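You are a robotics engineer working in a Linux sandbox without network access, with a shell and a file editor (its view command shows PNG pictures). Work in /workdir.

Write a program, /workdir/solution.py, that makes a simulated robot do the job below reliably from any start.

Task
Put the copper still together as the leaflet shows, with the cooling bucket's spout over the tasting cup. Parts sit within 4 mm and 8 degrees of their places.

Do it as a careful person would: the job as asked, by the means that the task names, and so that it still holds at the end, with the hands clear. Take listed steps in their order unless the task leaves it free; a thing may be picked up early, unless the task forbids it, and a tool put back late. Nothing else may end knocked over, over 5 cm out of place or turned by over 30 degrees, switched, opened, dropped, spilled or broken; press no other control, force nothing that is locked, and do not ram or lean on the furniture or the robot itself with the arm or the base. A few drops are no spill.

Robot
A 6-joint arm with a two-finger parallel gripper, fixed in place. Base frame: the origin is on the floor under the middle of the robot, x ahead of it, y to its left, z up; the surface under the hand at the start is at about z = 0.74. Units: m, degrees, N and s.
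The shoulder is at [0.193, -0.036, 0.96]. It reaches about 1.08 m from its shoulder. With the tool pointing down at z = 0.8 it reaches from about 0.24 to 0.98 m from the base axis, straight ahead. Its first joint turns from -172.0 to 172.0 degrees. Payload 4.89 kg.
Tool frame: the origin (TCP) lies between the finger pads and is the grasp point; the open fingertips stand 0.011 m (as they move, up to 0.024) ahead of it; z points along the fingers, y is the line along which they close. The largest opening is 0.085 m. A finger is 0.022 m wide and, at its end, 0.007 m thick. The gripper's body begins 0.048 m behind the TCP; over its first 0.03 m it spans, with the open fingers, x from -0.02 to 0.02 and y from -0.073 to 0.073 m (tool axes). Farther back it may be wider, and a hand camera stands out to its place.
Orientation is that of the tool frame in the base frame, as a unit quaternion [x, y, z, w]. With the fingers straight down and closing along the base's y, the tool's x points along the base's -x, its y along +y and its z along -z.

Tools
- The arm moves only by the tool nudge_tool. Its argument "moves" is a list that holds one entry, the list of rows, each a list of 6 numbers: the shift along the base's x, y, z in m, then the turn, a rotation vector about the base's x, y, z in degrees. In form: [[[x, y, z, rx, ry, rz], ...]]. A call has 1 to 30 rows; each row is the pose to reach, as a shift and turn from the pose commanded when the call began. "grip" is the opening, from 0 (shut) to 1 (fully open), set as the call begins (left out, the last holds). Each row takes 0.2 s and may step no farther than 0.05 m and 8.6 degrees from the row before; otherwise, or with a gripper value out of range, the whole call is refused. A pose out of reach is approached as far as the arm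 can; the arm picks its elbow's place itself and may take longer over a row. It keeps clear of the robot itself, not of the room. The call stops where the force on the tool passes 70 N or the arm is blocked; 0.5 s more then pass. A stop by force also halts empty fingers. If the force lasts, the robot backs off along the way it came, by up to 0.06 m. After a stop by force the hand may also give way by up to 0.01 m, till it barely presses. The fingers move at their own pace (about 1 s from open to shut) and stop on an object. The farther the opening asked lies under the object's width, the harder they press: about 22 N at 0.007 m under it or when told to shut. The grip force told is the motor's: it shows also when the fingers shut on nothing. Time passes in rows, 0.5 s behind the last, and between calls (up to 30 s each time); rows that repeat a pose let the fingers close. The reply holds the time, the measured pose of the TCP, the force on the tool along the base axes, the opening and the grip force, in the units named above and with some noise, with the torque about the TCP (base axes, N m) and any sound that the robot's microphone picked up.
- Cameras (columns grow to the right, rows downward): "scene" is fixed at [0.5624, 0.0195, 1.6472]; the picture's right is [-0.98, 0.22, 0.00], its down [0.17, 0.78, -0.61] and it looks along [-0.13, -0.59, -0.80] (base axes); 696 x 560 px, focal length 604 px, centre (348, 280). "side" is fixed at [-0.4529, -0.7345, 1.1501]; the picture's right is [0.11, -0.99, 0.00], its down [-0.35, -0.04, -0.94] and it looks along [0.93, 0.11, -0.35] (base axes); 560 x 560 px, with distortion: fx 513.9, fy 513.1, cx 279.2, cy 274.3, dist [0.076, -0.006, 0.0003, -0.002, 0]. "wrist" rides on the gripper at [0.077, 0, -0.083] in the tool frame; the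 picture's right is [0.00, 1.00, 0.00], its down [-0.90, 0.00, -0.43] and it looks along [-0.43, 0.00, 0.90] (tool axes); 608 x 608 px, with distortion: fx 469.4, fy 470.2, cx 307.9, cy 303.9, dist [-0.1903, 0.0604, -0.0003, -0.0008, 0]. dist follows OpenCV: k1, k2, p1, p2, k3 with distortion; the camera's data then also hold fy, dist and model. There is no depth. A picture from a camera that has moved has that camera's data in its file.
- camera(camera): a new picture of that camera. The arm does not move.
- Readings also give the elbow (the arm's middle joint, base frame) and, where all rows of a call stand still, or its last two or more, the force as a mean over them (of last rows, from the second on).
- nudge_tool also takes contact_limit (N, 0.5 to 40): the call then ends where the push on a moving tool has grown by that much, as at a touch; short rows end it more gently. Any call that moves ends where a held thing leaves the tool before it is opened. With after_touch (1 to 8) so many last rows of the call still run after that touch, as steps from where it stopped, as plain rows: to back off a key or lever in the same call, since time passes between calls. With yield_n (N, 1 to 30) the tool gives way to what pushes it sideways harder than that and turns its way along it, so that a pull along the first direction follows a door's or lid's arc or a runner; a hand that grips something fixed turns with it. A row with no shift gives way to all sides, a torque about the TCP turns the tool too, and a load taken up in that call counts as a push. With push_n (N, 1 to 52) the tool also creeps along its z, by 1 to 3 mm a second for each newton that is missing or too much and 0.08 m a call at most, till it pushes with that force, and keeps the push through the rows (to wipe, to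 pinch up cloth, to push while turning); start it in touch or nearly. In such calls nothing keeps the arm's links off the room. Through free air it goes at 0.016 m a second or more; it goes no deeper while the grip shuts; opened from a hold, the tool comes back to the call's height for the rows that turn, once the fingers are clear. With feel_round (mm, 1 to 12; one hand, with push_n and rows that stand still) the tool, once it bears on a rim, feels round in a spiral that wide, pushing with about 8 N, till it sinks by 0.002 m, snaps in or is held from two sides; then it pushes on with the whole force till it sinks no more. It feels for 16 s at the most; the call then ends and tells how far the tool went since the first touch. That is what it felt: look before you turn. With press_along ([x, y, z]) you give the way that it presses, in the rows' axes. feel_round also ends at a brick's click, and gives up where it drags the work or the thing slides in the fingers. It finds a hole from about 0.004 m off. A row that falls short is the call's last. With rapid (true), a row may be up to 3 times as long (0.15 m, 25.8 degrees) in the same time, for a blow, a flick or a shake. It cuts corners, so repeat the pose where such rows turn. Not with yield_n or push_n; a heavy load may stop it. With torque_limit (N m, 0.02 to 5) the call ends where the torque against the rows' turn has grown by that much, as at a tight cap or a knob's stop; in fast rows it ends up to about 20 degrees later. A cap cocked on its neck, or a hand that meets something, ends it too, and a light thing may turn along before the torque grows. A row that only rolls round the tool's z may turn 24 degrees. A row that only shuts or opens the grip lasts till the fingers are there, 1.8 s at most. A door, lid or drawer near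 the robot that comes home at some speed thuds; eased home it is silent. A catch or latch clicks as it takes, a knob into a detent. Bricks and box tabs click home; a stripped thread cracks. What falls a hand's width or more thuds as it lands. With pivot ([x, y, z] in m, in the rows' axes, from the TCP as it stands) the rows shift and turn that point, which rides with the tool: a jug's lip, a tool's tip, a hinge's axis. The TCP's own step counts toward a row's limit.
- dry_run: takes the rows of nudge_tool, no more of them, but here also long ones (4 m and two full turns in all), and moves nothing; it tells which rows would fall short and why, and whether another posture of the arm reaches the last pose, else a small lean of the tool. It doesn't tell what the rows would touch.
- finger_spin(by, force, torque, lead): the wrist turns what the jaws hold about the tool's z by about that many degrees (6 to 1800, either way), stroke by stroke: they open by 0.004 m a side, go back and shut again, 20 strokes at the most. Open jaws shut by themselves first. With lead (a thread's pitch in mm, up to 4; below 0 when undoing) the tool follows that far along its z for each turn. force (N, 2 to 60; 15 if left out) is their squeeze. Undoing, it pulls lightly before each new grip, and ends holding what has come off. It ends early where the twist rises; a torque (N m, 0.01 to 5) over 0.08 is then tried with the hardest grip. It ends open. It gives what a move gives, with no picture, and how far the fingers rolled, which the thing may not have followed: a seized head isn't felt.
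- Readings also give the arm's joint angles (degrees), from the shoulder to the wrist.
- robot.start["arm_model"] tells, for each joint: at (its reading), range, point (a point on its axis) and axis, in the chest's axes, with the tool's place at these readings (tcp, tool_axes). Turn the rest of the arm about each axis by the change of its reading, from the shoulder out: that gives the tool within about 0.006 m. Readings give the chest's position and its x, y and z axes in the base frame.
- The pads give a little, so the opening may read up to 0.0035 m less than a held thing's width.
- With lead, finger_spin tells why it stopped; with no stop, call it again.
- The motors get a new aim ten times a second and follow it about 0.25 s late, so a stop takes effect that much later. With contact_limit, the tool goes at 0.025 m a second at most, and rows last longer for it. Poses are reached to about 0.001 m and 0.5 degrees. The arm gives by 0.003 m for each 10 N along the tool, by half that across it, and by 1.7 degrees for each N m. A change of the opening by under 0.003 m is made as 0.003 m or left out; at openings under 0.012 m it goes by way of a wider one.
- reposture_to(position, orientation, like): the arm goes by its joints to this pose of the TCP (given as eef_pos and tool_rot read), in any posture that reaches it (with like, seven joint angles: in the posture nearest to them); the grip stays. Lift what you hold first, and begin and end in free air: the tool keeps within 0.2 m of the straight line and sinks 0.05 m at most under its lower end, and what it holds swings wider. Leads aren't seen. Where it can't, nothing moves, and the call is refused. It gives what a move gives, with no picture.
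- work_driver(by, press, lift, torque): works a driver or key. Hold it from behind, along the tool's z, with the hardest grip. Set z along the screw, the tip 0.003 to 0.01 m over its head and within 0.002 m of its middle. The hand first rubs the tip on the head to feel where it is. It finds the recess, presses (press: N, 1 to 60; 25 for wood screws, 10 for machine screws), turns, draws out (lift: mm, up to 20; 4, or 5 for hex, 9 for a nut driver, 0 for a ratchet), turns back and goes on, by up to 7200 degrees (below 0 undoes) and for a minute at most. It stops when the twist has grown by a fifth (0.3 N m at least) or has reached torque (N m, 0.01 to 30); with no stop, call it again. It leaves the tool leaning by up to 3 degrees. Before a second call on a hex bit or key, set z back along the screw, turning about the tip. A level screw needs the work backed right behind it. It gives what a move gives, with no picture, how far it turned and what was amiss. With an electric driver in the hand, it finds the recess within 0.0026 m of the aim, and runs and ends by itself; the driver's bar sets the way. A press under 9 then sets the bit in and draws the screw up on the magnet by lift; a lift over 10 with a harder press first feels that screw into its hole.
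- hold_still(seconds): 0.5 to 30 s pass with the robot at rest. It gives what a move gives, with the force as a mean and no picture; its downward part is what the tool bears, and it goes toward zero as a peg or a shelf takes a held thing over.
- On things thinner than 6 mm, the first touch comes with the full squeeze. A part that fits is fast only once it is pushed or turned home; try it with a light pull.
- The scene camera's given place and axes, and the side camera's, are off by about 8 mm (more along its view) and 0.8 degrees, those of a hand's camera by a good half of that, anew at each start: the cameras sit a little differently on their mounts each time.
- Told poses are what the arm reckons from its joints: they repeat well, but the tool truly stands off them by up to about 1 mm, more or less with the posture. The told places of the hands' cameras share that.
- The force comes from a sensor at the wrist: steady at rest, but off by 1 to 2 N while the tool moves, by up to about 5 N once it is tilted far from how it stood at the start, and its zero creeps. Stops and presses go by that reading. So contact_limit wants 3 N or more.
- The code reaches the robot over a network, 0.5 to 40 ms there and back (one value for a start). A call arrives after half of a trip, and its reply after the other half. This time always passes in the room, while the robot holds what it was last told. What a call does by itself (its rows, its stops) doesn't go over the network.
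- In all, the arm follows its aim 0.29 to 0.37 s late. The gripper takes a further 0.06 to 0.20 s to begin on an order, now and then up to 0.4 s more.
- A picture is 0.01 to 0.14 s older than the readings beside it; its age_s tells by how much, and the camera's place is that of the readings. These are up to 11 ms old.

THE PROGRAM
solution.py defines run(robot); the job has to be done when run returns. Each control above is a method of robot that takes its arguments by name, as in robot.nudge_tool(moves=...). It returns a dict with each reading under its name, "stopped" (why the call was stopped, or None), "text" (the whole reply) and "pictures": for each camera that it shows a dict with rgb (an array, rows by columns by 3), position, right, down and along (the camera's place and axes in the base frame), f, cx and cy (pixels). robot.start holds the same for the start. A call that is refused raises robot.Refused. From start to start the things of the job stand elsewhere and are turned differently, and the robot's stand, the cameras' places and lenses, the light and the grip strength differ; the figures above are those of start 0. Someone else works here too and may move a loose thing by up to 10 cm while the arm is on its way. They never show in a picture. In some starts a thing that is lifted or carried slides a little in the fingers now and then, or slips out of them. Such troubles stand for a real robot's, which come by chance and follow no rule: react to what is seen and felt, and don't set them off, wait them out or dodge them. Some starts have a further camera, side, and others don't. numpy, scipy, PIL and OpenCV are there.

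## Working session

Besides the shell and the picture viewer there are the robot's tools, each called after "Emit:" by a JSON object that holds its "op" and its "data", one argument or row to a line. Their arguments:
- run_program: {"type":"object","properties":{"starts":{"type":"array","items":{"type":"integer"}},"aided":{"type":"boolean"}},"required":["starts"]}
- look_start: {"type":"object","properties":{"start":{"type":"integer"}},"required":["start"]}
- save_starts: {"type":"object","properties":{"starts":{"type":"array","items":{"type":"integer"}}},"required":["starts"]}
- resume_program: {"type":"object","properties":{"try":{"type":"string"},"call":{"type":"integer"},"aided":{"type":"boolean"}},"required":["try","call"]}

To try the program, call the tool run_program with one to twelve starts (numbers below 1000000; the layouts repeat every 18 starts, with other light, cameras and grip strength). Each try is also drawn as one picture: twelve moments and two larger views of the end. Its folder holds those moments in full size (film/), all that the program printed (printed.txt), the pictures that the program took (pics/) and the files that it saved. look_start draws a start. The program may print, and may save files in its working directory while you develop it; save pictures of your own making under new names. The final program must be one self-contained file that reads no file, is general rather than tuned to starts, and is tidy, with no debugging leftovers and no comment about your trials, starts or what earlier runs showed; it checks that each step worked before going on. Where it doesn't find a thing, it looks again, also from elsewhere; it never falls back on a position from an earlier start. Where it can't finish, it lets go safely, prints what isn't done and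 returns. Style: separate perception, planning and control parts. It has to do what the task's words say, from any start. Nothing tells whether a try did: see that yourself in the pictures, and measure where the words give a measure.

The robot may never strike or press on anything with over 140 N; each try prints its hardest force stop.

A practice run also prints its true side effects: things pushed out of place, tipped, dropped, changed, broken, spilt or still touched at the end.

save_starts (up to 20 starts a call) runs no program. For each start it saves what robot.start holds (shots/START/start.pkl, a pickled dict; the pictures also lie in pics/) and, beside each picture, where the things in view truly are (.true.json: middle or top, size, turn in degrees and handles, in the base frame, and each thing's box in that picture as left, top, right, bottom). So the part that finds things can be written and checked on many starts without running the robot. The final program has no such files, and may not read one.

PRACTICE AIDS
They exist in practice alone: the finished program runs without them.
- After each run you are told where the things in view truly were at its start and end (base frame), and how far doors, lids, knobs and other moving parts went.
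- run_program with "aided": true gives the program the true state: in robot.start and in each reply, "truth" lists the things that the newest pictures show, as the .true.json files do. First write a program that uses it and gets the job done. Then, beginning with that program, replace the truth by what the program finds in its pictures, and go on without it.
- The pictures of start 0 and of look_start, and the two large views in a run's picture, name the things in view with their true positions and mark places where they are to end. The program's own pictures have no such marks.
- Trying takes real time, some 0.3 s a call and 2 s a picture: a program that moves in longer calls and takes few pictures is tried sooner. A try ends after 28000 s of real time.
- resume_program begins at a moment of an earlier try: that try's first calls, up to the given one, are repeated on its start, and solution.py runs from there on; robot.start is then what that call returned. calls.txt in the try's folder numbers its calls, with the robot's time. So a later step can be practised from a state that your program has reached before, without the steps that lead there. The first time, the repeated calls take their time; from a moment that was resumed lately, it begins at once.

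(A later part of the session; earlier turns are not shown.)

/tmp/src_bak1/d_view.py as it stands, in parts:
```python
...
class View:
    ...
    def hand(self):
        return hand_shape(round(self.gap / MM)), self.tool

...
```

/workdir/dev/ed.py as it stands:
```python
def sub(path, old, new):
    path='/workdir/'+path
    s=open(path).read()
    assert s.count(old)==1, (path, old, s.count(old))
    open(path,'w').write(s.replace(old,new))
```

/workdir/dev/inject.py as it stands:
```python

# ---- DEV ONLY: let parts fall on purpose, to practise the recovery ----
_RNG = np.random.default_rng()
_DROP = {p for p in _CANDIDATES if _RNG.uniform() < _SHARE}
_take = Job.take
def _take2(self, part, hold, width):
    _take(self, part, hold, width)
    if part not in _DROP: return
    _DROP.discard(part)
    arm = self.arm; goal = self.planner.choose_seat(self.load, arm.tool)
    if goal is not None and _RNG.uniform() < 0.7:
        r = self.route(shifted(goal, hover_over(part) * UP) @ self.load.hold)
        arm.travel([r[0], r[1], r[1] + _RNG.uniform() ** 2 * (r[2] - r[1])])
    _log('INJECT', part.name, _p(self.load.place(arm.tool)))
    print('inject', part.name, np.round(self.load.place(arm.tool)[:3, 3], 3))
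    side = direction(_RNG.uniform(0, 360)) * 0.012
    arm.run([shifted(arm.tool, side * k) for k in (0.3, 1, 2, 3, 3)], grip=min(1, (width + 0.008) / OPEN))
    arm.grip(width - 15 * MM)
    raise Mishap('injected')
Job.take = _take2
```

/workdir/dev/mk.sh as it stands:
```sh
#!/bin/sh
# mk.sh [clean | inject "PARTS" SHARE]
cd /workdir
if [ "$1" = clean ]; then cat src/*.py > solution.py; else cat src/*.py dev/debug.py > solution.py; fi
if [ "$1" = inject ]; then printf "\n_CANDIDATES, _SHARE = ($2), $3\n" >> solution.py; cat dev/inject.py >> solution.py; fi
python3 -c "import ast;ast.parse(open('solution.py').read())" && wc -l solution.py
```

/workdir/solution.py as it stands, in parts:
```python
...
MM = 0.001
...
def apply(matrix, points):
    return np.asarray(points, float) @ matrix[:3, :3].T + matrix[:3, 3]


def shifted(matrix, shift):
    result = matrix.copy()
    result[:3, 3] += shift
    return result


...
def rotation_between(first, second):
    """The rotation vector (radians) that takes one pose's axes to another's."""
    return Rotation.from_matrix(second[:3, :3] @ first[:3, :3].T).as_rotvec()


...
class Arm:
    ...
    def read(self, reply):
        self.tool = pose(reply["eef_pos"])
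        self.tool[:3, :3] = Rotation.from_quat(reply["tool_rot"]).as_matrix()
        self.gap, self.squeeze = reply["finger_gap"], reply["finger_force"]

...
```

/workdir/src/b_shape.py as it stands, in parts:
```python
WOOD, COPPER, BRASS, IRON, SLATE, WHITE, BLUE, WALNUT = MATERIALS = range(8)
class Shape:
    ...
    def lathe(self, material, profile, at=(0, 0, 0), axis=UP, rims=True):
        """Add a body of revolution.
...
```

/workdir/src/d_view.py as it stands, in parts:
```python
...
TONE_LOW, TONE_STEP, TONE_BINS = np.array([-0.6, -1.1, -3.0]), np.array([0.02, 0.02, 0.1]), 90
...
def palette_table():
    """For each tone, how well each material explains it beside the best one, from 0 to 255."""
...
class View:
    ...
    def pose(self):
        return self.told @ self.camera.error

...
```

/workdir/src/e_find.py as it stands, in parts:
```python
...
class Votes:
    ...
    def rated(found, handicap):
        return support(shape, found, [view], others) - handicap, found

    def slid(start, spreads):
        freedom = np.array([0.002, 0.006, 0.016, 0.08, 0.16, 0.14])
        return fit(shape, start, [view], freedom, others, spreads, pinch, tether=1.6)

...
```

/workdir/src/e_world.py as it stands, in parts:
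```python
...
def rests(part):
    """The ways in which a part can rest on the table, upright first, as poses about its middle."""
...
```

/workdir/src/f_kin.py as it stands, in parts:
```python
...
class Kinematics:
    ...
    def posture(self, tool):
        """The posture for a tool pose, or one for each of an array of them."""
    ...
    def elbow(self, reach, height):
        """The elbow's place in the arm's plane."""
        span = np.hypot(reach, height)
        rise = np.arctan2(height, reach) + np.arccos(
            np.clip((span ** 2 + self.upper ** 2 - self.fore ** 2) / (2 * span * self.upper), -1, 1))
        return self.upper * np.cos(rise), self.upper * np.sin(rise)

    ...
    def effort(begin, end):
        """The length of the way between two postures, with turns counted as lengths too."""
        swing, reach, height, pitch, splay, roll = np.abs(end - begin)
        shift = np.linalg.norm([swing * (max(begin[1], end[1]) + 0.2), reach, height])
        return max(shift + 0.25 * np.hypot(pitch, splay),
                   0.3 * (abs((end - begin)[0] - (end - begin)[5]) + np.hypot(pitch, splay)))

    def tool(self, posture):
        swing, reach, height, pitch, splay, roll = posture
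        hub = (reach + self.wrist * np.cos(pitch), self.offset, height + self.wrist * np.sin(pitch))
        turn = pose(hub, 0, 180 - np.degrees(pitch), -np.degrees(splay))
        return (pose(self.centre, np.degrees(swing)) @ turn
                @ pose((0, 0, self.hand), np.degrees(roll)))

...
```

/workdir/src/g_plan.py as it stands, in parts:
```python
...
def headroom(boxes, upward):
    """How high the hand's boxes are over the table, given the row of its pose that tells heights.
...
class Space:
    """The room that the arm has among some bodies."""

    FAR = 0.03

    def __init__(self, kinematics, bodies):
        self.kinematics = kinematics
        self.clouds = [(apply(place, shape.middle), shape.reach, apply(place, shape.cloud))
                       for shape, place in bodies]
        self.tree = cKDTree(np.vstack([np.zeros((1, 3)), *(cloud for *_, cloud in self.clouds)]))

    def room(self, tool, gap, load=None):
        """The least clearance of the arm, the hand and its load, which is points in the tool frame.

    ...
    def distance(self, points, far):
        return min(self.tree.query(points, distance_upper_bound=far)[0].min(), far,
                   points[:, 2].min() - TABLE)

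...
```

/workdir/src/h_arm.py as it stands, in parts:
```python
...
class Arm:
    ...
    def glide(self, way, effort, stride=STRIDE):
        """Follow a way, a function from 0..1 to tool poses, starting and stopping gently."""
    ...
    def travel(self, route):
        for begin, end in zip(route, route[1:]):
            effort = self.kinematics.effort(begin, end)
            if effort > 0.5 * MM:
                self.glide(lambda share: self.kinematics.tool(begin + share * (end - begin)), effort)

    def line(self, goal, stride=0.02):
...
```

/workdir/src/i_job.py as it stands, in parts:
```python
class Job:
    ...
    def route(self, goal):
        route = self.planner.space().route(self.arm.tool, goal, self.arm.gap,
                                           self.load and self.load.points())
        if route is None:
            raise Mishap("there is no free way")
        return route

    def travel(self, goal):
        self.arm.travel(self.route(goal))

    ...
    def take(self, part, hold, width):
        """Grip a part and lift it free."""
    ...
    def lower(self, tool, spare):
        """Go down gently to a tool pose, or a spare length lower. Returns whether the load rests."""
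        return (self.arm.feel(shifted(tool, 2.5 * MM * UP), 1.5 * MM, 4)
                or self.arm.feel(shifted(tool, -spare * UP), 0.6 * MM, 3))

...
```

```bash
cd /workdir && sh dev/mk.sh clean && awk 'length>100 {print FILENAME": "FNR": "length": "$0}' src/*.py; python3 -m pyflakes solution.py 2>&1 | head; python3 - <<'E'
import ast,re,collections
s=open('/workdir/solution.py').read();t=ast.parse(s)
names=collections.Counter(re.findall(r'[A-Za-z_]\w*',s))
for n in ast.walk(t):
    if isinstance(n,(ast.FunctionDef,ast.ClassDef)) and names[n.name]<2: print('unused',n.name)
    if isinstance(n,ast.Assign):
        for x in ast.walk(n.targets[0]):
            if isinstance(x,ast.Name) and names[x.id]<2: print('unused var',x.id)
            if isinstance(x,ast.Attribute) and names[x.attr]<2: print('unused attr',x.attr)
    if isinstance(n,(ast.Import,ast.ImportFrom)):
        for a in n.names:
            if names[a.asname or a.name]<2: print('unused import',a.name)
    if isinstance(n,ast.FunctionDef):
        used={x.id for x in ast.walk(n) if isinstance(x,ast.Name) and isinstance(x.ctx,ast.Load)}
        for a in n.args.args:
            if a.arg not in used and a.arg!='self': print('unused arg',n.name,a.arg)
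        for x in ast.walk(n):
            if isinstance(x,ast.Name) and isinstance(x.ctx,ast.Store) and x.id not in used and x.id!='_': print('unused local',n.name,x.id)
E
```

```text
2314 solution.py
src/b_shape.py: 66: 101:         return self.lathe(material, 1.02 * radius * np.c_[np.sin(angles), -np.cos(angles)], at, axis,
src/c_kit.py: 114: 104:     """A stretch of a part that the pads can pinch (mm), the directions to pinch it along and a cost."""
src/d_view.py: 34: 101:     return (255 * np.sqrt(odds / np.maximum(odds.max(axis=1, keepdims=True), 0.05))).astype(np.uint8)
src/d_view.py: 95: 101:         bins = np.clip((tones - [*tint, light] - TONE_LOW) / TONE_STEP, 0, TONE_BINS - 1).astype(int)
src/d_view.py: 220: 103:             drift = np.linalg.pinv(basis) @ np.r_[pivot - frame[:3, 3], rotation_between(first, place)]
src/e_find.py: 90: 101:     return np.min(np.asarray(points)[..., :2] @ inward.T - np.sum(polygon * inward, axis=1), axis=-1)
src/e_find.py: 104: 101:         blocks = np.ceil((area.max(axis=0) + margin - self.low) / self.CELL / self.BLOCK).astype(int)
src/e_find.py: 119: 101:         self.shares = np.stack([(255 * (total[..., m] / count)).astype(np.uint8) for m in MATERIALS])
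src/e_find.py: 135: 102:                 sums[int(material == WOOD)] += weight * self.shares.take(starts + offset, mode="clip")
src/e_find.py: 137: 105:         summits = scores == ndimage.maximum_filter(scores, (3, 3, 7, 7), mode=("wrap", *["nearest"] * 3))
src/e_find.py: 184: 102:         pixels = np.dstack(np.meshgrid(*(np.arange(int(a), int(b), step) for a, b in zip(low, high))))
src/e_find.py: 251: 102:         options += [rated(slid(shifted(place, drop * MM * down), wide), 0.06) for drop in (7, 14, 22)]
src/e_world.py: 17: 104:         alike = np.array([pose(yaw=angle)[:3, :3] @ down for angle in range(0, 360, part.period or 10)])
src/e_world.py: 140: 102:         """Whether one of the views would show enough of a thing that is where it is thought to be."""
src/f_kin.py: 60: 101:             np.clip((span ** 2 + self.upper ** 2 - self.fore ** 2) / (2 * span * self.upper), -1, 1))
src/g_plan.py: 168: 102:         room = min(hand.min(), headroom(boxes, tool[2]), self.distance(links, 0.06 + self.FAR) - 0.06)
src/g_plan.py: 252: 101:         """The shift that frees the hand: straight up, unless it or its load lies under something."""
src/g_plan.py: 265: 101:         """Postures that lead up from one tool pose, over all that is in the way, down to another."""
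src/h_arm.py: 68: 101:                 self.glide(lambda share: self.kinematics.tool(begin + share * (end - begin)), effort)
src/i_job.py: 258: 101:         """Go down gently to a tool pose, or a spare length lower. Returns whether the load rests."""
src/i_job.py: 387: 102:         self.travel(min(stations, key=lambda tool: kinematics.effort(here, kinematics.posture(tool))))
python3.13: No module named pyflakes
unused __len__
unused local effort roll
```

```bash
cd /workdir && python3 - <<'E'
exec(open('/workdir/dev/ed.py').read())
sub('src/b_shape.py','''        return self.lathe(material, 1.02 * radius * np.c_[np.sin(angles), -np.cos(angles)], at, axis,
                          rims=False)
''','''        profile = 1.02 * radius * np.c_[np.sin(angles), -np.cos(angles)]
        return self.lathe(material, profile, at, axis, rims=False)
''')
sub('src/c_kit.py','''"""A stretch of a part that the pads can pinch (mm), the directions to pinch it along and a cost."""''',
'''"""A stretch of a part that the pads can pinch (mm), the ways to close on it and a cost."""''')
sub('src/d_view.py','''    return (255 * np.sqrt(odds / np.maximum(odds.max(axis=1, keepdims=True), 0.05))).astype(np.uint8)
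''','''    best = np.maximum(odds.max(axis=1, keepdims=True), 0.05)
    return (255 * np.sqrt(odds / best)).astype(np.uint8)
''')
sub('src/d_view.py','''        bins = np.clip((tones - [*tint, light] - TONE_LOW) / TONE_STEP, 0, TONE_BINS - 1).astype(int)
        return palette_table()[bins @ [TONE_BINS ** 2, TONE_BINS, 1]]
''','''        bins = np.clip((tones - [*tint, light] - TONE_LOW) / TONE_STEP, 0, TONE_BINS - 1)
        return palette_table()[bins.astype(int) @ [TONE_BINS ** 2, TONE_BINS, 1]]
''')
sub('src/d_view.py','''            drift = np.linalg.pinv(basis) @ np.r_[pivot - frame[:3, 3], rotation_between(first, place)]
''','''            drift = np.linalg.pinv(basis) @ np.r_[pivot - frame[:3, 3],
                                                  rotation_between(first, place)]
''')
sub('src/e_find.py','''    return np.min(np.asarray(points)[..., :2] @ inward.T - np.sum(polygon * inward, axis=1), axis=-1)
''','''    depths = np.asarray(points)[..., :2] @ inward.T - np.sum(polygon * inward, axis=1)
    return depths.min(axis=-1)
''')
sub('src/e_find.py','''        blocks = np.ceil((area.max(axis=0) + margin - self.low) / self.CELL / self.BLOCK).astype(int)
''','''        extent = area.max(axis=0) + margin - self.low
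        blocks = np.ceil(extent / self.CELL / self.BLOCK).astype(int)
''')
sub('src/e_find.py','''        self.shares = np.stack([(255 * (total[..., m] / count)).astype(np.uint8) for m in MATERIALS])
''','''        self.shares = np.stack([(255 * (total[..., material] / count)).astype(np.uint8)
                                for material in MATERIALS])
''')
sub('src/e_find.py','''                sums[int(material == WOOD)] += weight * self.shares.take(starts + offset, mode="clip")
''','''                shares = self.shares.take(starts + offset, mode="clip")
                sums[int(material == WOOD)] += weight * shares
''')
sub('src/e_find.py','''        summits = scores == ndimage.maximum_filter(scores, (3, 3, 7, 7), mode=("wrap", *["nearest"] * 3))
        summits &= scores > 0.01
''','''        highest = ndimage.maximum_filter(scores, (3, 3, 7, 7), mode=("wrap", *["nearest"] * 3))
        summits = (scores == highest) & (scores > 0.01)
''')
sub('src/e_find.py','''        pixels = np.dstack(np.meshgrid(*(np.arange(int(a), int(b), step) for a, b in zip(low, high))))
''','''        pixels = np.dstack(np.meshgrid(*(np.arange(int(first), int(last), step)
                                         for first, last in zip(low, high))))
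''')
sub('src/e_find.py','''        options += [rated(slid(shifted(place, drop * MM * down), wide), 0.06) for drop in (7, 14, 22)]
''','''        options += [rated(slid(shifted(place, drop * MM * down), wide), 0.06)
                    for drop in (7, 14, 22)]
''')
sub('src/e_world.py','''        alike = np.array([pose(yaw=angle)[:3, :3] @ down for angle in range(0, 360, part.period or 10)])
''','''        alike = np.array([apply(pose(yaw=turn), down) for turn in range(0, 360, part.period or 10)])
''')
sub('src/e_world.py','''"""Whether one of the views would show enough of a thing that is where it is thought to be."""''',
'''"""Whether one of the views would show enough of a thing at its known pose."""''')
sub('src/f_kin.py','''        rise = np.arctan2(height, reach) + np.arccos(
            np.clip((span ** 2 + self.upper ** 2 - self.fore ** 2) / (2 * span * self.upper), -1, 1))
''','''        cosine = (span ** 2 + self.upper ** 2 - self.fore ** 2) / (2 * span * self.upper)
        rise = np.arctan2(height, reach) + np.arccos(np.clip(cosine, -1, 1))
''')
sub('src/f_kin.py','''        swing, reach, height, pitch, splay, roll = np.abs(end - begin)
        shift = np.linalg.norm([swing * (max(begin[1], end[1]) + 0.2), reach, height])
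        return max(shift + 0.25 * np.hypot(pitch, splay),
                   0.3 * (abs((end - begin)[0] - (end - begin)[5]) + np.hypot(pitch, splay)))
''','''        swing, reach, height, pitch, splay, roll = end - begin
        shift = np.linalg.norm([swing * (max(begin[1], end[1]) + 0.2), reach, height])
        lean = np.hypot(pitch, splay)
        return max(shift + 0.25 * lean, 0.3 * (abs(swing - roll) + lean))
''')
sub('src/g_plan.py','''        room = min(hand.min(), headroom(boxes, tool[2]), self.distance(links, 0.06 + self.FAR) - 0.06)
''','''        arm = self.distance(links, self.GIRTH + self.FAR) - self.GIRTH
        room = min(hand.min(), headroom(boxes, tool[2]), arm)
''')
sub('src/g_plan.py','''    FAR = 0.03

''','''    FAR, GIRTH = 0.03, 0.06

''')
sub('src/g_plan.py','''"""The shift that frees the hand: straight up, unless it or its load lies under something."""''',
'''"""The shift that frees the hand: straight up, unless it or its load is under something."""''')
sub('src/g_plan.py','''"""Postures that lead up from one tool pose, over all that is in the way, down to another."""''',
'''"""Postures that lead up from one tool pose, over what is in the way, down to another."""''')
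sub('src/h_arm.py','''        for begin, end in zip(route, route[1:]):
            effort = self.kinematics.effort(begin, end)
            if effort > 0.5 * MM:
                self.glide(lambda share: self.kinematics.tool(begin + share * (end - begin)), effort)
''','''        kinematics = self.kinematics
        for begin, end in zip(route, route[1:]):
            effort = kinematics.effort(begin, end)
            if effort > 0.5 * MM:
                self.glide(lambda share: kinematics.tool(begin + share * (end - begin)), effort)
''')
sub('src/i_job.py','''"""Go down gently to a tool pose, or a spare length lower. Returns whether the load rests."""''',
'''"""Go down gently to a tool pose, or a spare length lower. Returns whether it touched."""''')
sub('src/i_job.py','''        self.travel(min(stations, key=lambda tool: kinematics.effort(here, kinematics.posture(tool))))
''','''        efforts = [kinematics.effort(here, kinematics.posture(tool)) for tool in stations]
        self.travel(stations[np.argmin(efforts)])
''')
E
sh dev/mk.sh clean && awk 'length>100 {print FILENAME": "FNR": "length": "$0}' src/*.py; grep -h "^Step" runs/02[3-6]*/printed.txt | sed 's/Step [0-9]*: //; s/[0-9.]\+/N/g' | sort | uniq -c | sort -rn | head -30; tail -c 300 src/d_view.py; head -c 200 src/e_find.py; grep -n "^class \|^def \|^# ====" solution.py | wc -l
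```

```text
2325 solution.py
     23 the thermometer wasn't thereN
     16 something has been movedN
      9 stopped in row N: the held thing left the tool; the commanded pose is now the measured oneN
      3 the swan neck caught on the rim of its seatN
      3 the dome is not in the fingersN
      2 the thermometer caught on the rim of its seatN
      2 the spirit burner wasn't thereN
      1 the wick holder wasn't thereN
      1 the thermometer has turned in the fingersN
      1 the tasting cup wasn't thereN
      1 the spirit burner is not in the fingersN
      1 the cooling bucket wasn't thereN
      1 the cooling bucket is not in the fingersN
      1 the coil wasn't thereN
      1 the boiler wasn't thereN
.4 * np.linalg.solve(normal, right)
            camera.error = twisted(camera.error, step[:6] * ANY_WAY, camera.error[:3, 3])
            places = [twisted(place, free @ step[6 + 3 * index:9 + 3 * index], place[:3, 3])
                      for index, place in enumerate(places)]
    return places


class Evidence:
    """A coarse picture of what known bodies leave unexplained in a view.

    Its channels are the materials, with wood standing for all that looks as expected, and a last
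    one tha103
```

```bash
cd /workdir && sh dev/mk.sh
```

```text
2420 solution.py
```

Emit:
{"op": "run_program", "data": {
  "starts": [200]
}}

```text
start 200: the program ran to its end; ended at 786 s after 347 calls; force stops 0; side effects: none; picture: runs/027_start200/film.png
truly, at the start (base frame, m): still base middle [0.708, -0.306, 0.79], turned -129.0 degrees; spirit burner middle [1.023, -0.256, 0.754], turned 42.0 degrees; wick holder middle [0.352, -0.714, 0.754], turned 131.0 degrees; tasting cup middle [0.509, -0.389, 0.76], turned 141.0 degrees; iron trivet middle [0.532, -0.1, 0.775], turned 100.0 degrees; copper boiler middle [0.795, 0.002, 0.79], turned 169.0 degrees; copper dome middle [0.937, -0.064, 0.778], turned -115.0 degrees; cooling bucket middle [0.47, -0.307, 0.782], turned 129.0 degrees; copper coil middle [0.359, -0.575, 0.792], turned -85.0 degrees; swan neck pipe middle [0.523, -0.611, 0.792], turned -137.0 degrees; thermometer middle [0.429, -0.481, 0.755], turned 113.0 degrees
truly, at the end (base frame, m): still base middle [0.708, -0.306, 0.79], turned -129.0 degrees; spirit burner middle [0.759, -0.263, 0.774], turned 36.0 degrees; wick holder middle [0.758, -0.263, 0.792], turned 129.0 degrees; tasting cup middle [0.622, -0.34, 0.78], turned 161.0 degrees; iron trivet middle [0.754, -0.264, 0.795], turned 111.0 degrees; copper boiler middle [0.759, -0.264, 0.872], turned 169.0 degrees; copper dome middle [0.759, -0.264, 0.946], turned -125.0 degrees; cooling bucket middle [0.655, -0.366, 0.875], turned -129.0 degrees; copper coil middle [0.667, -0.376, 0.896], turned -39.0 degrees; swan neck pipe middle [0.713, -0.319, 0.975], turned -129.0 degrees; thermometer middle [0.758, -0.263, 1.009], turned 56.0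 degrees
truly, parts that move: sixth cream game bead slides from 0 (shut) to 228 (open) mm: 0 at the start, 0 to 0 on the way, 0 at the end; fifth cream game bead slides from 0 (shut) to 228 (open) mm: 0 at the start, 0 to 0 on the way, 0 at the end; fourth cream game bead slides from 0 (shut) to 228 (open) mm: 0 at the start, 0 to 0 on the way, 0 at the end
The still is assembled.
```

```bash
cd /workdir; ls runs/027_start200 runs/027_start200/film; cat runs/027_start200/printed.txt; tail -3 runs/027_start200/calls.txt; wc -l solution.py
```

```text
runs/027_start200:
calls.txt
dbg.pkl
film
film.png
log.txt
pics
printed.txt
solution.py

runs/027_start200/film:
00_0s.png
01_25s.png
02_53s.png
03_117s.png
04_159s.png
05_205s.png
06_267s.png
07_334s.png
08_422s.png
09_524s.png
10_650s.png
11_786s.png
The still is assembled.
345 770.3 s camera
346 781.9 s nudge_tool
347 786.0 s nudge_tool
2420 solution.py
```

View /workdir/runs/027_start200/film.png

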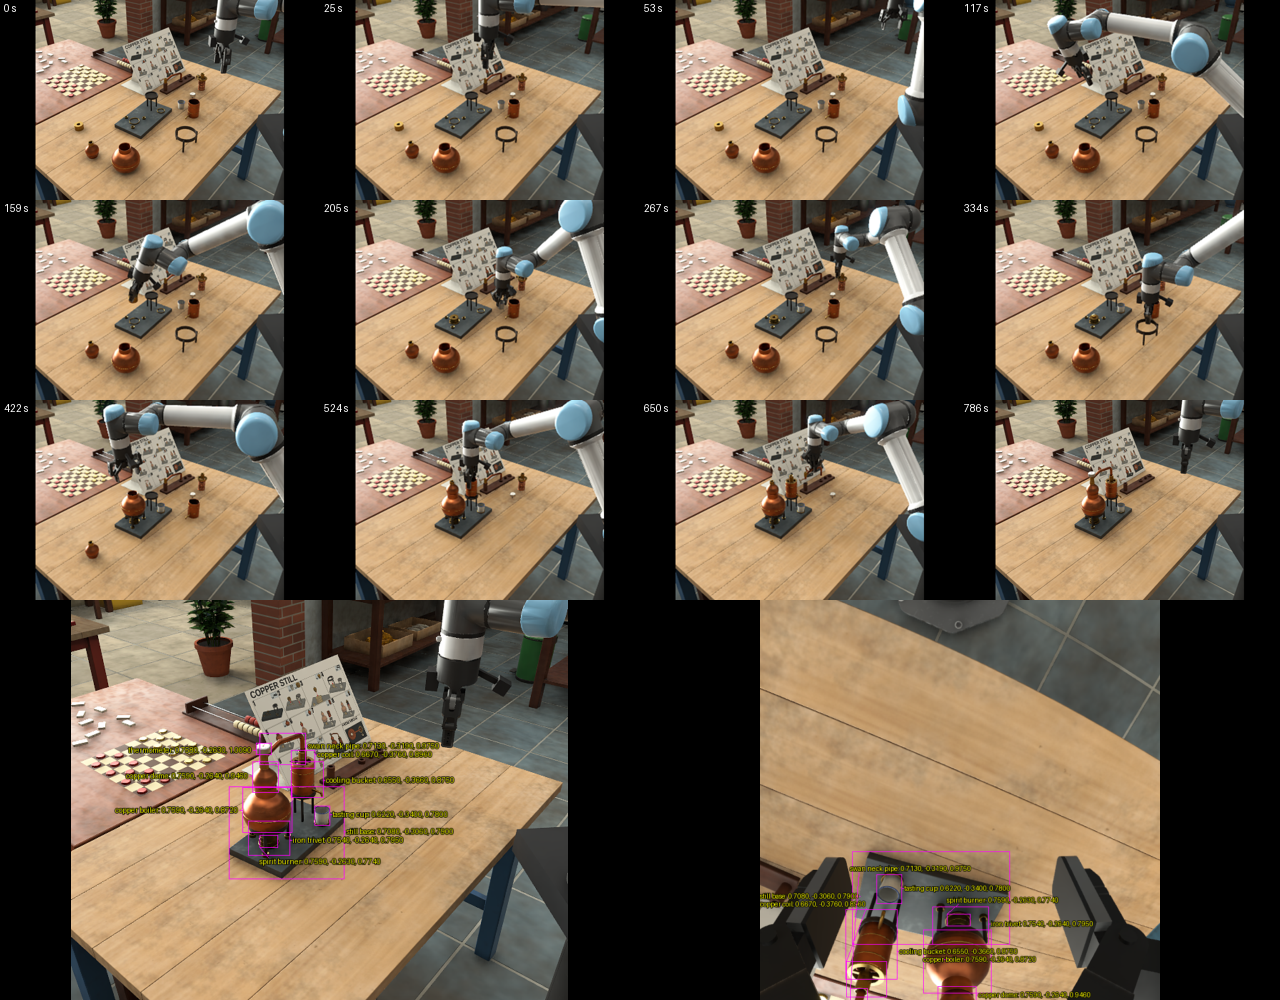

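Emit:
{"op": "run_program", "data": {
  "starts": [201,202,203,204,205,206,207,208,209,210,211,212]
}}

```text
start 201: the program ran to its end; ended at 806 s after 351 calls; force stops 0; side effects: none; picture: runs/028_start201/film.png
truly, at the start (base frame, m): still base middle [0.609, -0.377, 0.79], turned -64.0 degrees; spirit burner middle [0.8, -0.013, 0.754], turned 80.0 degrees; wick holder middle [0.467, -0.455, 0.754], turned 153.0 degrees; tasting cup middle [0.235, -0.683, 0.76], turned 27.0 degrees; iron trivet middle [0.713, -0.165, 0.775], turned 31.0 degrees; copper boiler middle [0.869, -0.486, 0.79], turned 114.0 degrees; copper dome middle [0.992, -0.372, 0.778], turned -71.0 degrees; cooling bucket middle [0.341, -0.253, 0.782], turned -111.0 degrees; copper coil middle [0.431, -0.53, 0.792], turned 34.0 degrees; swan neck pipe middle [0.515, -0.609, 0.792], turned -134.0 degrees; thermometer middle [0.403, -0.609, 0.755], turned -31.0 degrees; pipe stand middle [0.484, -0.642, 0.769], turned -134.0 degrees
truly, at the end (base frame, m): still base middle [0.609, -0.377, 0.79], turned -64.0 degrees; spirit burner middle [0.591, -0.314, 0.774], turned 71.0 degrees; wick holder middle [0.591, -0.313, 0.792], turned 151.0 degrees; tasting cup middle [0.603, -0.469, 0.78], turned 147.0 degrees; iron trivet middle [0.587, -0.312, 0.795], turned 56.0 degrees; copper boiler middle [0.591, -0.314, 0.872], turned 111.0 degrees; copper dome middle [0.591, -0.313, 0.946], turned -88.0 degrees; cooling bucket middle [0.64, -0.45, 0.875], turned -63.0 degrees; copper coil middle [0.655, -0.444, 0.896], turned 26.0 degrees; swan neck pipe middle [0.622, -0.378, 0.975], turned -64.0 degrees; thermometer middle [0.591, -0.314, 1.009],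 turned -30.0 degrees
truly, parts that move: sixth red game bead slides from 0 (shut) to 228 (open) mm: 0 at the start, 0 to 0 on the way, 0 at the end; sixth cream game bead slides from 0 (shut) to 228 (open) mm: 0 at the start, 0 to 0 on the way, 0 at the end; fifth cream game bead slides from 0 (shut) to 228 (open) mm: 0 at the start, 0 to 0 on the way, 0 at the end
The still is assembled.

start 202: the program ran to its end; ended at 965 s after 386 calls; force stops 0; side effects: none; picture: runs/028_start202/film.png
truly, at the start (base frame, m): still base middle [0.607, -0.113, 0.79], turned 8.0 degrees; spirit burner middle [0.546, 0.053, 0.754], turned -55.0 degrees; wick holder middle [0.624, -0.598, 0.754], turned -65.0 degrees; tasting cup middle [0.644, -0.541, 0.76], turned 117.0 degrees; iron trivet middle [0.835, -0.125, 0.775], turned -81.0 degrees; copper boiler middle [0.894, 0.034, 0.79], turned -123.0 degrees; copper dome middle [0.9, 0.209, 0.778], turned 50.0 degrees; cooling bucket middle [0.684, -0.407, 0.782], turned 165.0 degrees; copper coil middle [0.525, -0.318, 0.792], turned -12.0 degrees; swan neck pipe middle [0.784, -0.415, 0.792], turned -89.0 degrees; thermometer middle [0.694, -0.32, 0.755], turned 70.0 degrees
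truly, at the end (base frame, m): still base middle [0.607, -0.113, 0.79], turned 8.0 degrees; spirit burner middle [0.541, -0.11, 0.774], turned -37.0 degrees; wick holder middle [0.541, -0.11, 0.792], turned -66.0 degrees; tasting cup middle [0.694, -0.148, 0.78], turned 111.0 degrees; iron trivet middle [0.545, -0.111, 0.795], turned -112.0 degrees; copper boiler middle [0.541, -0.11, 0.872], turned -128.0 degrees; copper dome middle [0.541, -0.111, 0.946], turned 42.0 degrees; cooling bucket middle [0.688, -0.105, 0.875], turned 11.0 degrees; copper coil middle [0.685, -0.09, 0.896], turned 8.0 degrees; swan neck pipe middle [0.613, -0.1, 0.975], turned 8.0 degrees; thermometer middle [0.541, -0.111, 1.009], turned 94.0 degrees
truly, parts that move: sixth cream game bead slides from 0 (shut) to 228 (open) mm: 0 at the start, 0 to 0 on the way, 0 at the end; sixth red game bead slides from 0 (shut) to 228 (open) mm: 0 at the start, 0 to 0 on the way, 0 at the end; fifth cream game bead slides from 0 (shut) to 228 (open) mm: 0 at the start, 0 to 0 on the way, 0 at the end
Step 1: stopped in row 6: the held thing left the tool; the commanded pose is now the measured one.
Step 8: the coil wasn't there.
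The still is assembled.

start 203: the program ran to its end; ended at 1093 s after 472 calls; force stops 0; side effects: none; picture: runs/028_start203/film.png
truly, at the start (base frame, m): still base middle [0.607, -0.003, 0.79], turned -168.0 degrees; spirit burner middle [0.701, 0.174, 0.754], turned -99.0 degrees; wick holder middle [0.828, -0.091, 0.754], turned -13.0 degrees; tasting cup middle [0.649, -0.159, 0.76], turned 100.0 degrees; iron trivet middle [0.6, 0.277, 0.775], turned -85.0 degrees; copper boiler middle [0.8, 0.288, 0.79], turned -107.0 degrees; copper dome middle [0.636, 0.5, 0.778], turned 16.0 degrees; cooling bucket middle [0.546, -0.197, 0.782], turned -146.0 degrees; copper coil middle [0.557, -0.345, 0.792], turned -171.0 degrees; swan neck pipe middle [0.785, -0.23, 0.792], turned -82.0 degrees; thermometer middle [0.684, -0.477, 0.755], turned -22.0 degrees; pipe stand middle [0.791, -0.275, 0.769], turned -82.0 degrees
truly, at the end (base frame, m): still base middle [0.607, -0.003, 0.79], turned -168.0 degrees; spirit burner middle [0.673, -0.001, 0.774], turned -104.0 degrees; wick holder middle [0.672, -0.002, 0.792], turned -16.0 degrees; tasting cup middle [0.519, 0.026, 0.78], turned 31.0 degrees; iron trivet middle [0.674, -0.004, 0.795], turned -168.0 degrees; copper boiler middle [0.673, -0.001, 0.872], turned -111.0 degrees; copper dome middle [0.672, -0.001, 0.946], turned -96.0 degrees; cooling bucket middle [0.527, -0.015, 0.875], turned -168.0 degrees; copper coil middle [0.531, -0.032, 0.896], turned -168.0 degrees; swan neck pipe middle [0.602, -0.016, 0.975], turned -168.0 degrees; thermometer middle [0.672, -0.001, 1.009], turned -4.0 degrees
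truly, parts that move: sixth cream game bead slides from 0 (shut) to 228 (open) mm: 0 at the start, 0 to 0 on the way, 0 at the end; fifth cream game bead slides from 0 (shut) to 228 (open) mm: 0 at the start, 0 to 0 on the way, 0 at the end; fourth cream game bead slides from 0 (shut) to 228 (open) mm: 0 at the start, 0 to 0 on the way, 0 at the end
Step 6: stopped in row 10: the held thing left the tool; the commanded pose is now the measured one.
The still is assembled.

start 204: the program ran to its end; ended at 805 s after 348 calls; force stops 0; side effects: none; picture: runs/028_start204/film.png
truly, at the start (base frame, m): still base middle [0.6, -0.386, 0.79], turned -37.0 degrees; spirit burner middle [0.696, -0.23, 0.754], turned 48.0 degrees; wick holder middle [0.405, -0.917, 0.754], turned 126.0 degrees; tasting cup middle [0.354, -0.444, 0.76], turned 34.0 degrees; iron trivet middle [0.813, -0.324, 0.775], turned -163.0 degrees; copper boiler middle [0.952, -0.516, 0.79], turned 144.0 degrees; copper dome middle [0.872, -0.111, 0.778], turned 27.0 degrees; cooling bucket middle [0.502, -0.534, 0.782], turned 95.0 degrees; copper coil middle [0.342, -0.71, 0.792], turned -111.0 degrees; swan neck pipe middle [0.565, -0.643, 0.792], turned -141.0 degrees; thermometer middle [0.264, -0.742, 0.755], turned 148.0 degrees; pipe stand middle [0.529, -0.672, 0.769], turned -141.0 degrees
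truly, at the end (base frame, m): still base middle [0.6, -0.386, 0.79], turned -37.0 degrees; spirit burner middle [0.555, -0.338, 0.774], turned 37.0 degrees; wick holder middle [0.556, -0.337, 0.792], turned 138.0 degrees; tasting cup middle [0.635, -0.472, 0.78], turned -16.0 degrees; iron trivet middle [0.557, -0.34, 0.795], turned -157.0 degrees; copper boiler middle [0.556, -0.337, 0.872], turned 143.0 degrees; copper dome middle [0.556, -0.337, 0.946], turned 23.0 degrees; cooling bucket middle [0.662, -0.437, 0.875], turned -37.0 degrees; copper coil middle [0.671, -0.425, 0.896], turned -127.0 degrees; swan neck pipe middle [0.613, -0.381, 0.975], turned -37.0 degrees; thermometer middle [0.556, -0.338, 1.009], turned 174.0 degrees
truly, parts that move: sixth red game bead slides from 0 (shut) to 228 (open) mm: 0 at the start, 0 to 0 on the way, 0 at the end; fifth red game bead slides from 0 (shut) to 228 (open) mm: 0 at the start, 0 to 0 on the way, 0 at the end; fourth red game bead slides from 0 (shut) to 228 (open) mm: 0 at the start, 0 to 0 on the way, 0 at the end; fifth cream game bead slides from 0 (shut) to 228 (open) mm: 0 at the start, 0 to 0 on the way, 0 at the end
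The still is assembled.

start 205: the program ran to its end; ended at 1016 s after 429 calls; force stops 0; side effects: none; picture: runs/028_start205/film.png
truly, at the start (base frame, m): still base middle [0.463, -0.281, 0.79], turned -167.0 degrees; spirit burner middle [0.866, -0.196, 0.754], turned 133.0 degrees; wick holder middle [0.294, -0.816, 0.754], turned -115.0 degrees; tasting cup middle [0.315, -0.601, 0.76], turned 152.0 degrees; iron trivet middle [0.684, -0.162, 0.775], turned -134.0 degrees; copper boiler middle [0.77, -0.447, 0.79], turned -16.0 degrees; copper dome middle [0.647, 0.02, 0.778], turned 67.0 degrees; cooling bucket middle [0.398, -0.531, 0.782], turned -100.0 degrees; copper coil middle [0.23, -0.526, 0.792], turned -115.0 degrees; swan neck pipe middle [0.501, -0.595, 0.792], turned -140.0 degrees; thermometer middle [0.299, -0.497, 0.755], turned 135.0 degrees
truly, at the end (base frame, m): still base middle [0.463, -0.281, 0.79], turned -167.0 degrees; spirit burner middle [0.529, -0.279, 0.774], turned 134.0 degrees; wick holder middle [0.529, -0.278, 0.792], turned -155.0 degrees; tasting cup middle [0.375, -0.255, 0.78], turned 148.0 degrees; iron trivet middle [0.53, -0.283, 0.795], turned -167.0 degrees; copper boiler middle [0.53, -0.279, 0.872], turned -11.0 degrees; copper dome middle [0.53, -0.278, 0.946], turned 62.0 degrees; cooling bucket middle [0.385, -0.294, 0.875], turned -167.0 degrees; copper coil middle [0.39, -0.31, 0.896], turned -76.0 degrees; swan neck pipe middle [0.46, -0.294, 0.975], turned -167.0 degrees; thermometer middle [0.53, -0.278, 1.009], turned -148.0 degrees
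Step 1: the spirit burner wasn't there.
Step 3: stopped in row 7: the held thing left the tool; the commanded pose is now the measured one.
The still is assembled.

start 206: the program ran to its end; ended at 869 s after 371 calls; force stops 0; side effects: none; picture: runs/028_start206/film.png
truly, at the start (base frame, m): still base middle [0.786, -0.03, 0.79], turned -5.0 degrees; spirit burner middle [0.916, 0.399, 0.754], turned -60.0 degrees; wick holder middle [0.739, -0.27, 0.754], turned -32.0 degrees; tasting cup middle [0.758, -0.352, 0.76], turned -71.0 degrees; iron trivet middle [0.69, 0.223, 0.775], turned -155.0 degrees; copper boiler middle [0.986, 0.223, 0.79], turned 136.0 degrees; copper dome middle [0.834, 0.372, 0.778], turned 11.0 degrees; cooling bucket middle [0.879, -0.539, 0.782], turned -28.0 degrees; copper coil middle [0.835, -0.302, 0.792], turned -6.0 degrees; swan neck pipe middle [0.931, -0.257, 0.792], turned -94.0 degrees; thermometer middle [0.771, -0.462, 0.755], turned 30.0 degrees
truly, at the end (base frame, m): still base middle [0.786, -0.03, 0.79], turned -5.0 degrees; spirit burner middle [0.722, -0.012, 0.774], turned -59.0 degrees; wick holder middle [0.722, -0.013, 0.792], turned -29.0 degrees; tasting cup middle [0.862, -0.084, 0.78], turned -167.0 degrees; iron trivet middle [0.724, -0.014, 0.795], turned -125.0 degrees; copper boiler middle [0.721, -0.012, 0.872], turned 124.0 degrees; copper dome middle [0.722, -0.012, 0.946], turned 15.0 degrees; cooling bucket middle [0.866, -0.041, 0.875], turned -1.0 degrees; copper coil middle [0.867, -0.026, 0.896], turned -8.0 degrees; swan neck pipe middle [0.793, -0.018, 0.975], turned -6.0 degrees; thermometer middle [0.722, -0.012, 1.009], turned 57.0 degrees
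truly, parts that move: sixth cream game bead slides from 0 (shut) to 228 (open) mm: 0 at the start, 0 to 0 on the way, 0 at the end; fifth cream game bead slides from 0 (shut) to 228 (open) mm: 0 at the start, 0 to 0 on the way, 0 at the end; fifth red game bead slides from 0 (shut) to 228 (open) mm: 0 at the start, 0 to 0 on the way, 0 at the end
Step 1: something has been moved.
The still is assembled.

start 207: the program ran to its end; ended at 1424 s after 561 calls; force stops 0; side effects: none; picture: runs/028_start207/film.png
truly, at the start (base frame, m): still base middle [0.602, 0.245, 0.79], turned -155.0 degrees; spirit burner middle [0.757, 0.602, 0.754], turned 4.0 degrees; wick holder middle [0.733, -0.191, 0.766], turned 79.0 degrees; tasting cup middle [0.615, 0.011, 0.76], turned 80.0 degrees; iron trivet middle [0.54, 0.478, 0.775], turned -36.0 degrees; copper boiler middle [0.876, 0.361, 0.79], turned 73.0 degrees; copper dome middle [0.714, 0.468, 0.778], turned 143.0 degrees; cooling bucket middle [0.511, 0.001, 0.782], turned -68.0 degrees; copper coil middle [0.552, -0.213, 0.792], turned 98.0 degrees; swan neck pipe middle [0.729, -0.056, 0.792], turned -100.0 degrees; thermometer middle [0.808, 0.127, 0.755], turned 78.0 degrees
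truly, at the end (base frame, m): still base middle [0.602, 0.245, 0.79], turned -155.0 degrees; spirit burner middle [0.666, 0.262, 0.774], turned 79.0 degrees; wick holder middle [0.666, 0.262, 0.792], turned 91.0 degrees; tasting cup middle [0.511, 0.252, 0.78], turned 38.0 degrees; iron trivet middle [0.667, 0.264, 0.795], turned -35.0 degrees; copper boiler middle [0.666, 0.262, 0.872], turned 70.0 degrees; copper dome middle [0.666, 0.261, 0.946], turned 93.0 degrees; cooling bucket middle [0.528, 0.213, 0.875], turned -155.0 degrees; copper coil middle [0.535, 0.198, 0.896], turned 116.0 degrees; swan neck pipe middle [0.602, 0.23, 0.975], turned -155.0 degrees; thermometer middle [0.666, 0.261, 1.009], turned 18.0 degrees
truly, parts that move: sixth cream game bead slides from 0 (shut) to 228 (open) mm: 0 at the start, 0 to 0 on the way, 0 at the end; sixth red game bead slides from 0 (shut) to 228 (open) mm: 0 at the start, 0 to 0 on the way, 0 at the end
Step 1: stopped in row 7: the held thing left the tool; the commanded pose is now the measured one.
Step 6: the dome is not in the fingers.
Step 6: the dome wasn't there.
Step 6: stopped in row 5: the held thing left the tool; the commanded pose is now the measured one.
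Step 7: stopped in row 6: the held thing left the tool; the commanded pose is now the measured one.
The still is assembled.

start 208: the program ran to its end; ended at 1083 s after 435 calls; force stops 0; side effects: none; picture: runs/028_start208/film.png
truly, at the start (base frame, m): still base middle [0.563, -0.246, 0.79], turned -50.0 degrees; spirit burner middle [0.736, -0.15, 0.754], turned 39.0 degrees; wick holder middle [0.396, -0.792, 0.754], turned 113.0 degrees; tasting cup middle [0.234, -0.693, 0.76], turned 75.0 degrees; iron trivet middle [0.713, -0.422, 0.775], turned 43.0 degrees; copper boiler middle [0.963, -0.129, 0.79], turned -136.0 degrees; copper dome middle [0.826, -0.186, 0.778], turned 159.0 degrees; cooling bucket middle [0.46, -0.457, 0.782], turned -125.0 degrees; copper coil middle [0.243, -0.46, 0.792], turned 69.0 degrees; swan neck pipe middle [0.485, -0.592, 0.792], turned -135.0 degrees; thermometer middle [0.401, -0.506, 0.755], turned -153.0 degrees
truly, at the end (base frame, m): still base middle [0.563, -0.245, 0.79], turned -50.0 degrees; spirit burner middle [0.529, -0.188, 0.774], turned 71.0 degrees; wick holder middle [0.529, -0.188, 0.792], turned 121.0 degrees; tasting cup middle [0.58, -0.337, 0.78], turned -155.0 degrees; iron trivet middle [0.525, -0.187, 0.795], turned 71.0 degrees; copper boiler middle [0.53, -0.188, 0.872], turned -135.0 degrees; copper dome middle [0.529, -0.189, 0.946], turned 154.0 degrees; cooling bucket middle [0.611, -0.309, 0.875], turned -49.0 degrees; copper coil middle [0.624, -0.299, 0.896], turned 39.0 degrees; swan neck pipe middle [0.577, -0.244, 0.975], turned -49.0 degrees; thermometer middle [0.53, -0.189, 1.009], turned -150.0 degrees
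truly, parts that move: fifth cream game bead slides from 0 (shut) to 228 (open) mm: 0 at the start, 0 to 0 on the way, 0 at the end; fourth cream game bead slides from 0 (shut) to 228 (open) mm: 0 at the start, 0 to 0 on the way, 0 at the end; third cream game bead slides from 0 (shut) to 228 (open) mm: 0 at the start, 0 to 0 on the way, 0 at the end
Step 1: stopped in row 14: the held thing left the tool; the commanded pose is now the measured one.
Step 8: stopped in row 7: the held thing left the tool; the commanded pose is now the measured one.
The still is assembled.

start 209: the program ran to its end; ended at 787 s after 352 calls; force stops 0; side effects: none; picture: runs/028_start209/film.png
truly, at the start (base frame, m): still base middle [0.56, -0.128, 0.79], turned -1.0 degrees; spirit burner middle [0.568, 0.006, 0.754], turned -9.0 degrees; wick holder middle [0.732, -0.527, 0.754], turned -57.0 degrees; tasting cup middle [0.758, -0.262, 0.76], turned 59.0 degrees; iron trivet middle [0.695, 0.067, 0.775], turned -17.0 degrees; copper boiler middle [0.78, -0.085, 0.79], turned -100.0 degrees; copper dome middle [0.931, 0.008, 0.778], turned -67.0 degrees; cooling bucket middle [0.536, -0.579, 0.782], turned -49.0 degrees; copper coil middle [0.578, -0.305, 0.792], turned -163.0 degrees; swan neck pipe middle [0.785, -0.427, 0.792], turned -90.0 degrees; thermometer middle [0.699, -0.458, 0.755], turned 81.0 degrees
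truly, at the end (base frame, m): still base middle [0.56, -0.128, 0.79], turned -1.0 degrees; spirit burner middle [0.496, -0.116, 0.774], turned -8.0 degrees; wick holder middle [0.496, -0.116, 0.792], turned -57.0 degrees; tasting cup middle [0.641, -0.176, 0.78], turned -4.0 degrees; iron trivet middle [0.495, -0.112, 0.795], turned -1.0 degrees; copper boiler middle [0.496, -0.115, 0.872], turned -102.0 degrees; copper dome middle [0.496, -0.116, 0.946], turned -80.0 degrees; cooling bucket middle [0.64, -0.133, 0.875], turned 0.0 degrees; copper coil middle [0.641, -0.117, 0.896], turned -180.0 degrees; swan neck pipe middle [0.567, -0.117, 0.975], turned 0.0 degrees; thermometer middle [0.495, -0.116, 1.009], turned 108.0 degrees
The still is assembled.

start 210: the program ran to its end; ended at 919 s after 376 calls; force stops 0; side effects: none; picture: runs/028_start210/film.png
truly, at the start (base frame, m): still base middle [0.546, -0.297, 0.79], turned -38.0 degrees; spirit burner middle [0.928, -0.222, 0.754], turned -48.0 degrees; wick holder middle [0.702, -0.51, 0.754], turned -52.0 degrees; tasting cup middle [0.443, -0.394, 0.76], turned -34.0 degrees; iron trivet middle [0.718, -0.16, 0.775], turned -129.0 degrees; copper boiler middle [0.882, -0.386, 0.79], turned -37.0 degrees; copper dome middle [1.055, -0.105, 0.778], turned 123.0 degrees; cooling bucket middle [0.368, -0.614, 0.782], turned 142.0 degrees; copper coil middle [0.359, -0.759, 0.792], turned -143.0 degrees; swan neck pipe middle [0.562, -0.611, 0.792], turned -137.0 degrees; thermometer middle [0.537, -0.697, 0.755], turned -37.0 degrees; pipe stand middle [0.529, -0.642, 0.769], turned -137.0 degrees
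truly, at the end (base frame, m): still base middle [0.546, -0.297, 0.79], turned -38.0 degrees; spirit burner middle [0.501, -0.248, 0.774], turned -50.0 degrees; wick holder middle [0.501, -0.248, 0.792], turned -46.0 degrees; tasting cup middle [0.58, -0.384, 0.78], turned -98.0 degrees; iron trivet middle [0.502, -0.252, 0.795], turned -158.0 degrees; copper boiler middle [0.502, -0.249, 0.872], turned -49.0 degrees; copper dome middle [0.501, -0.248, 0.946], turned 88.0 degrees; cooling bucket middle [0.606, -0.35, 0.875], turned -38.0 degrees; copper coil middle [0.616, -0.337, 0.896], turned -128.0 degrees; swan neck pipe middle [0.559, -0.292, 0.975], turned -37.0 degrees; thermometer middle [0.502, -0.249, 1.009], turned -39.0 degrees
Step 7: the cooling bucket wasn't there.
The still is assembled.

start 211: the program ran to its end; ended at 1532 s after 587 calls; force stops 0; side effects: none; picture: runs/028_start211/film.png
truly, at the start (base frame, m): still base middle [0.512, -0.289, 0.79], turned 139.0 degrees; spirit burner middle [0.717, -0.1, 0.754], turned -157.0 degrees; wick holder middle [0.467, -0.442, 0.754], turned 63.0 degrees; tasting cup middle [0.404, -0.421, 0.76], turned -163.0 degrees; iron trivet middle [0.735, -0.251, 0.775], turned 81.0 degrees; copper boiler middle [0.96, -0.381, 0.79], turned -61.0 degrees; copper dome middle [0.629, -0.171, 0.778], turned 132.0 degrees; cooling bucket middle [0.303, -0.31, 0.782], turned -156.0 degrees; copper coil middle [0.607, -0.507, 0.792], turned -28.0 degrees; swan neck pipe middle [0.482, -0.594, 0.792], turned -131.0 degrees; thermometer middle [0.471, -0.714, 0.755], turned 140.0 degrees
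truly, at the end (base frame, m): still base middle [0.512, -0.289, 0.79], turned 139.0 degrees; spirit burner middle [0.553, -0.341, 0.774], turned 95.0 degrees; wick holder middle [0.552, -0.341, 0.792], turned 64.0 degrees; tasting cup middle [0.483, -0.2, 0.78], turned -56.0 degrees; iron trivet middle [0.55, -0.337, 0.795], turned 19.0 degrees; copper boiler middle [0.553, -0.34, 0.872], turned -77.0 degrees; copper dome middle [0.552, -0.34, 0.946], turned 80.0 degrees; cooling bucket middle [0.455, -0.231, 0.875], turned 139.0 degrees; copper coil middle [0.444, -0.245, 0.896], turned -41.0 degrees; swan neck pipe middle [0.498, -0.292, 0.975], turned 139.0 degrees; thermometer middle [0.552, -0.34, 1.009], turned 135.0 degrees
truly, parts that move: third cream game bead slides from 0 (shut) to 228 (open) mm: 0 at the start, 0 to 0 on the way, 0 at the end; third red game bead slides from 0 (shut) to 228 (open) mm: 0 at the start, 0 to 0 on the way, 0 at the end; second red game bead slides from 0 (shut) to 228 (open) mm: 0 at the start, 0 to 0 on the way, 0 at the end
Step 1: the spirit burner wasn't there.
Step 1: stopped in row 7: the held thing left the tool; the commanded pose is now the measured one.
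Step 1: stopped in row 5: the held thing left the tool; the commanded pose is now the measured one.
Step 1: stopped in row 11: the held thing left the tool; the commanded pose is now the measured one.
Step 1: stopped in row 21: the held thing left the tool; the commanded pose is now the measured one.
Step 6: stopped in row 5: the held thing left the tool; the commanded pose is now the measured one.
The still is assembled.

start 212: the program ran to its end; ended at 791 s after 347 calls; force stops 0; side effects: none; picture: runs/028_start212/film.png
truly, at the start (base frame, m): still base middle [0.53, -0.357, 0.79], turned 147.0 degrees; spirit burner middle [0.733, -0.027, 0.754], turned 130.0 degrees; wick holder middle [0.318, -0.639, 0.754], turned 58.0 degrees; tasting cup middle [0.427, -0.469, 0.76], turned -98.0 degrees; iron trivet middle [0.587, -0.152, 0.775], turned -144.0 degrees; copper boiler middle [0.803, -0.305, 0.79], turned 151.0 degrees; copper dome middle [0.978, -0.234, 0.778], turned 103.0 degrees; cooling bucket middle [0.73, -0.482, 0.782], turned 117.0 degrees; copper coil middle [0.388, -0.577, 0.792], turned 29.0 degrees; swan neck pipe middle [0.465, -0.644, 0.792], turned -131.0 degrees; thermometer middle [0.357, -0.45, 0.755], turned 19.0 degrees
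truly, at the end (base frame, m): still base middle [0.53, -0.357, 0.79], turned 147.0 degrees; spirit burner middle [0.578, -0.402, 0.774], turned 124.0 degrees; wick holder middle [0.578, -0.402, 0.792], turned 68.0 degrees; tasting cup middle [0.488, -0.275, 0.78], turned -163.0 degrees; iron trivet middle [0.576, -0.405, 0.795], turned 147.0 degrees; copper boiler middle [0.578, -0.403, 0.872], turned 146.0 degrees; copper dome middle [0.579, -0.403, 0.946], turned 95.0 degrees; cooling bucket middle [0.465, -0.309, 0.875], turned 147.0 degrees; copper coil middle [0.457, -0.323, 0.896], turned 56.0 degrees; swan neck pipe middle [0.518, -0.363, 0.975], turned 147.0 degrees; thermometer middle [0.578, -0.403, 1.009], turned 47.0 degrees
truly, parts that move: sixth cream game bead slides from 0 (shut) to 228 (open) mm: 0 at the start, 0 to 0 on the way, 0 at the end; fifth cream game bead slides from 0 (shut) to 228 (open) mm: 0 at the start, 0 to 0 on the way, 0 at the end; fifth red game bead slides from 0 (shut) to 228 (open) mm: 0 at the start, 0 to 0 on the way, 0 at the end
The still is assembled.
```

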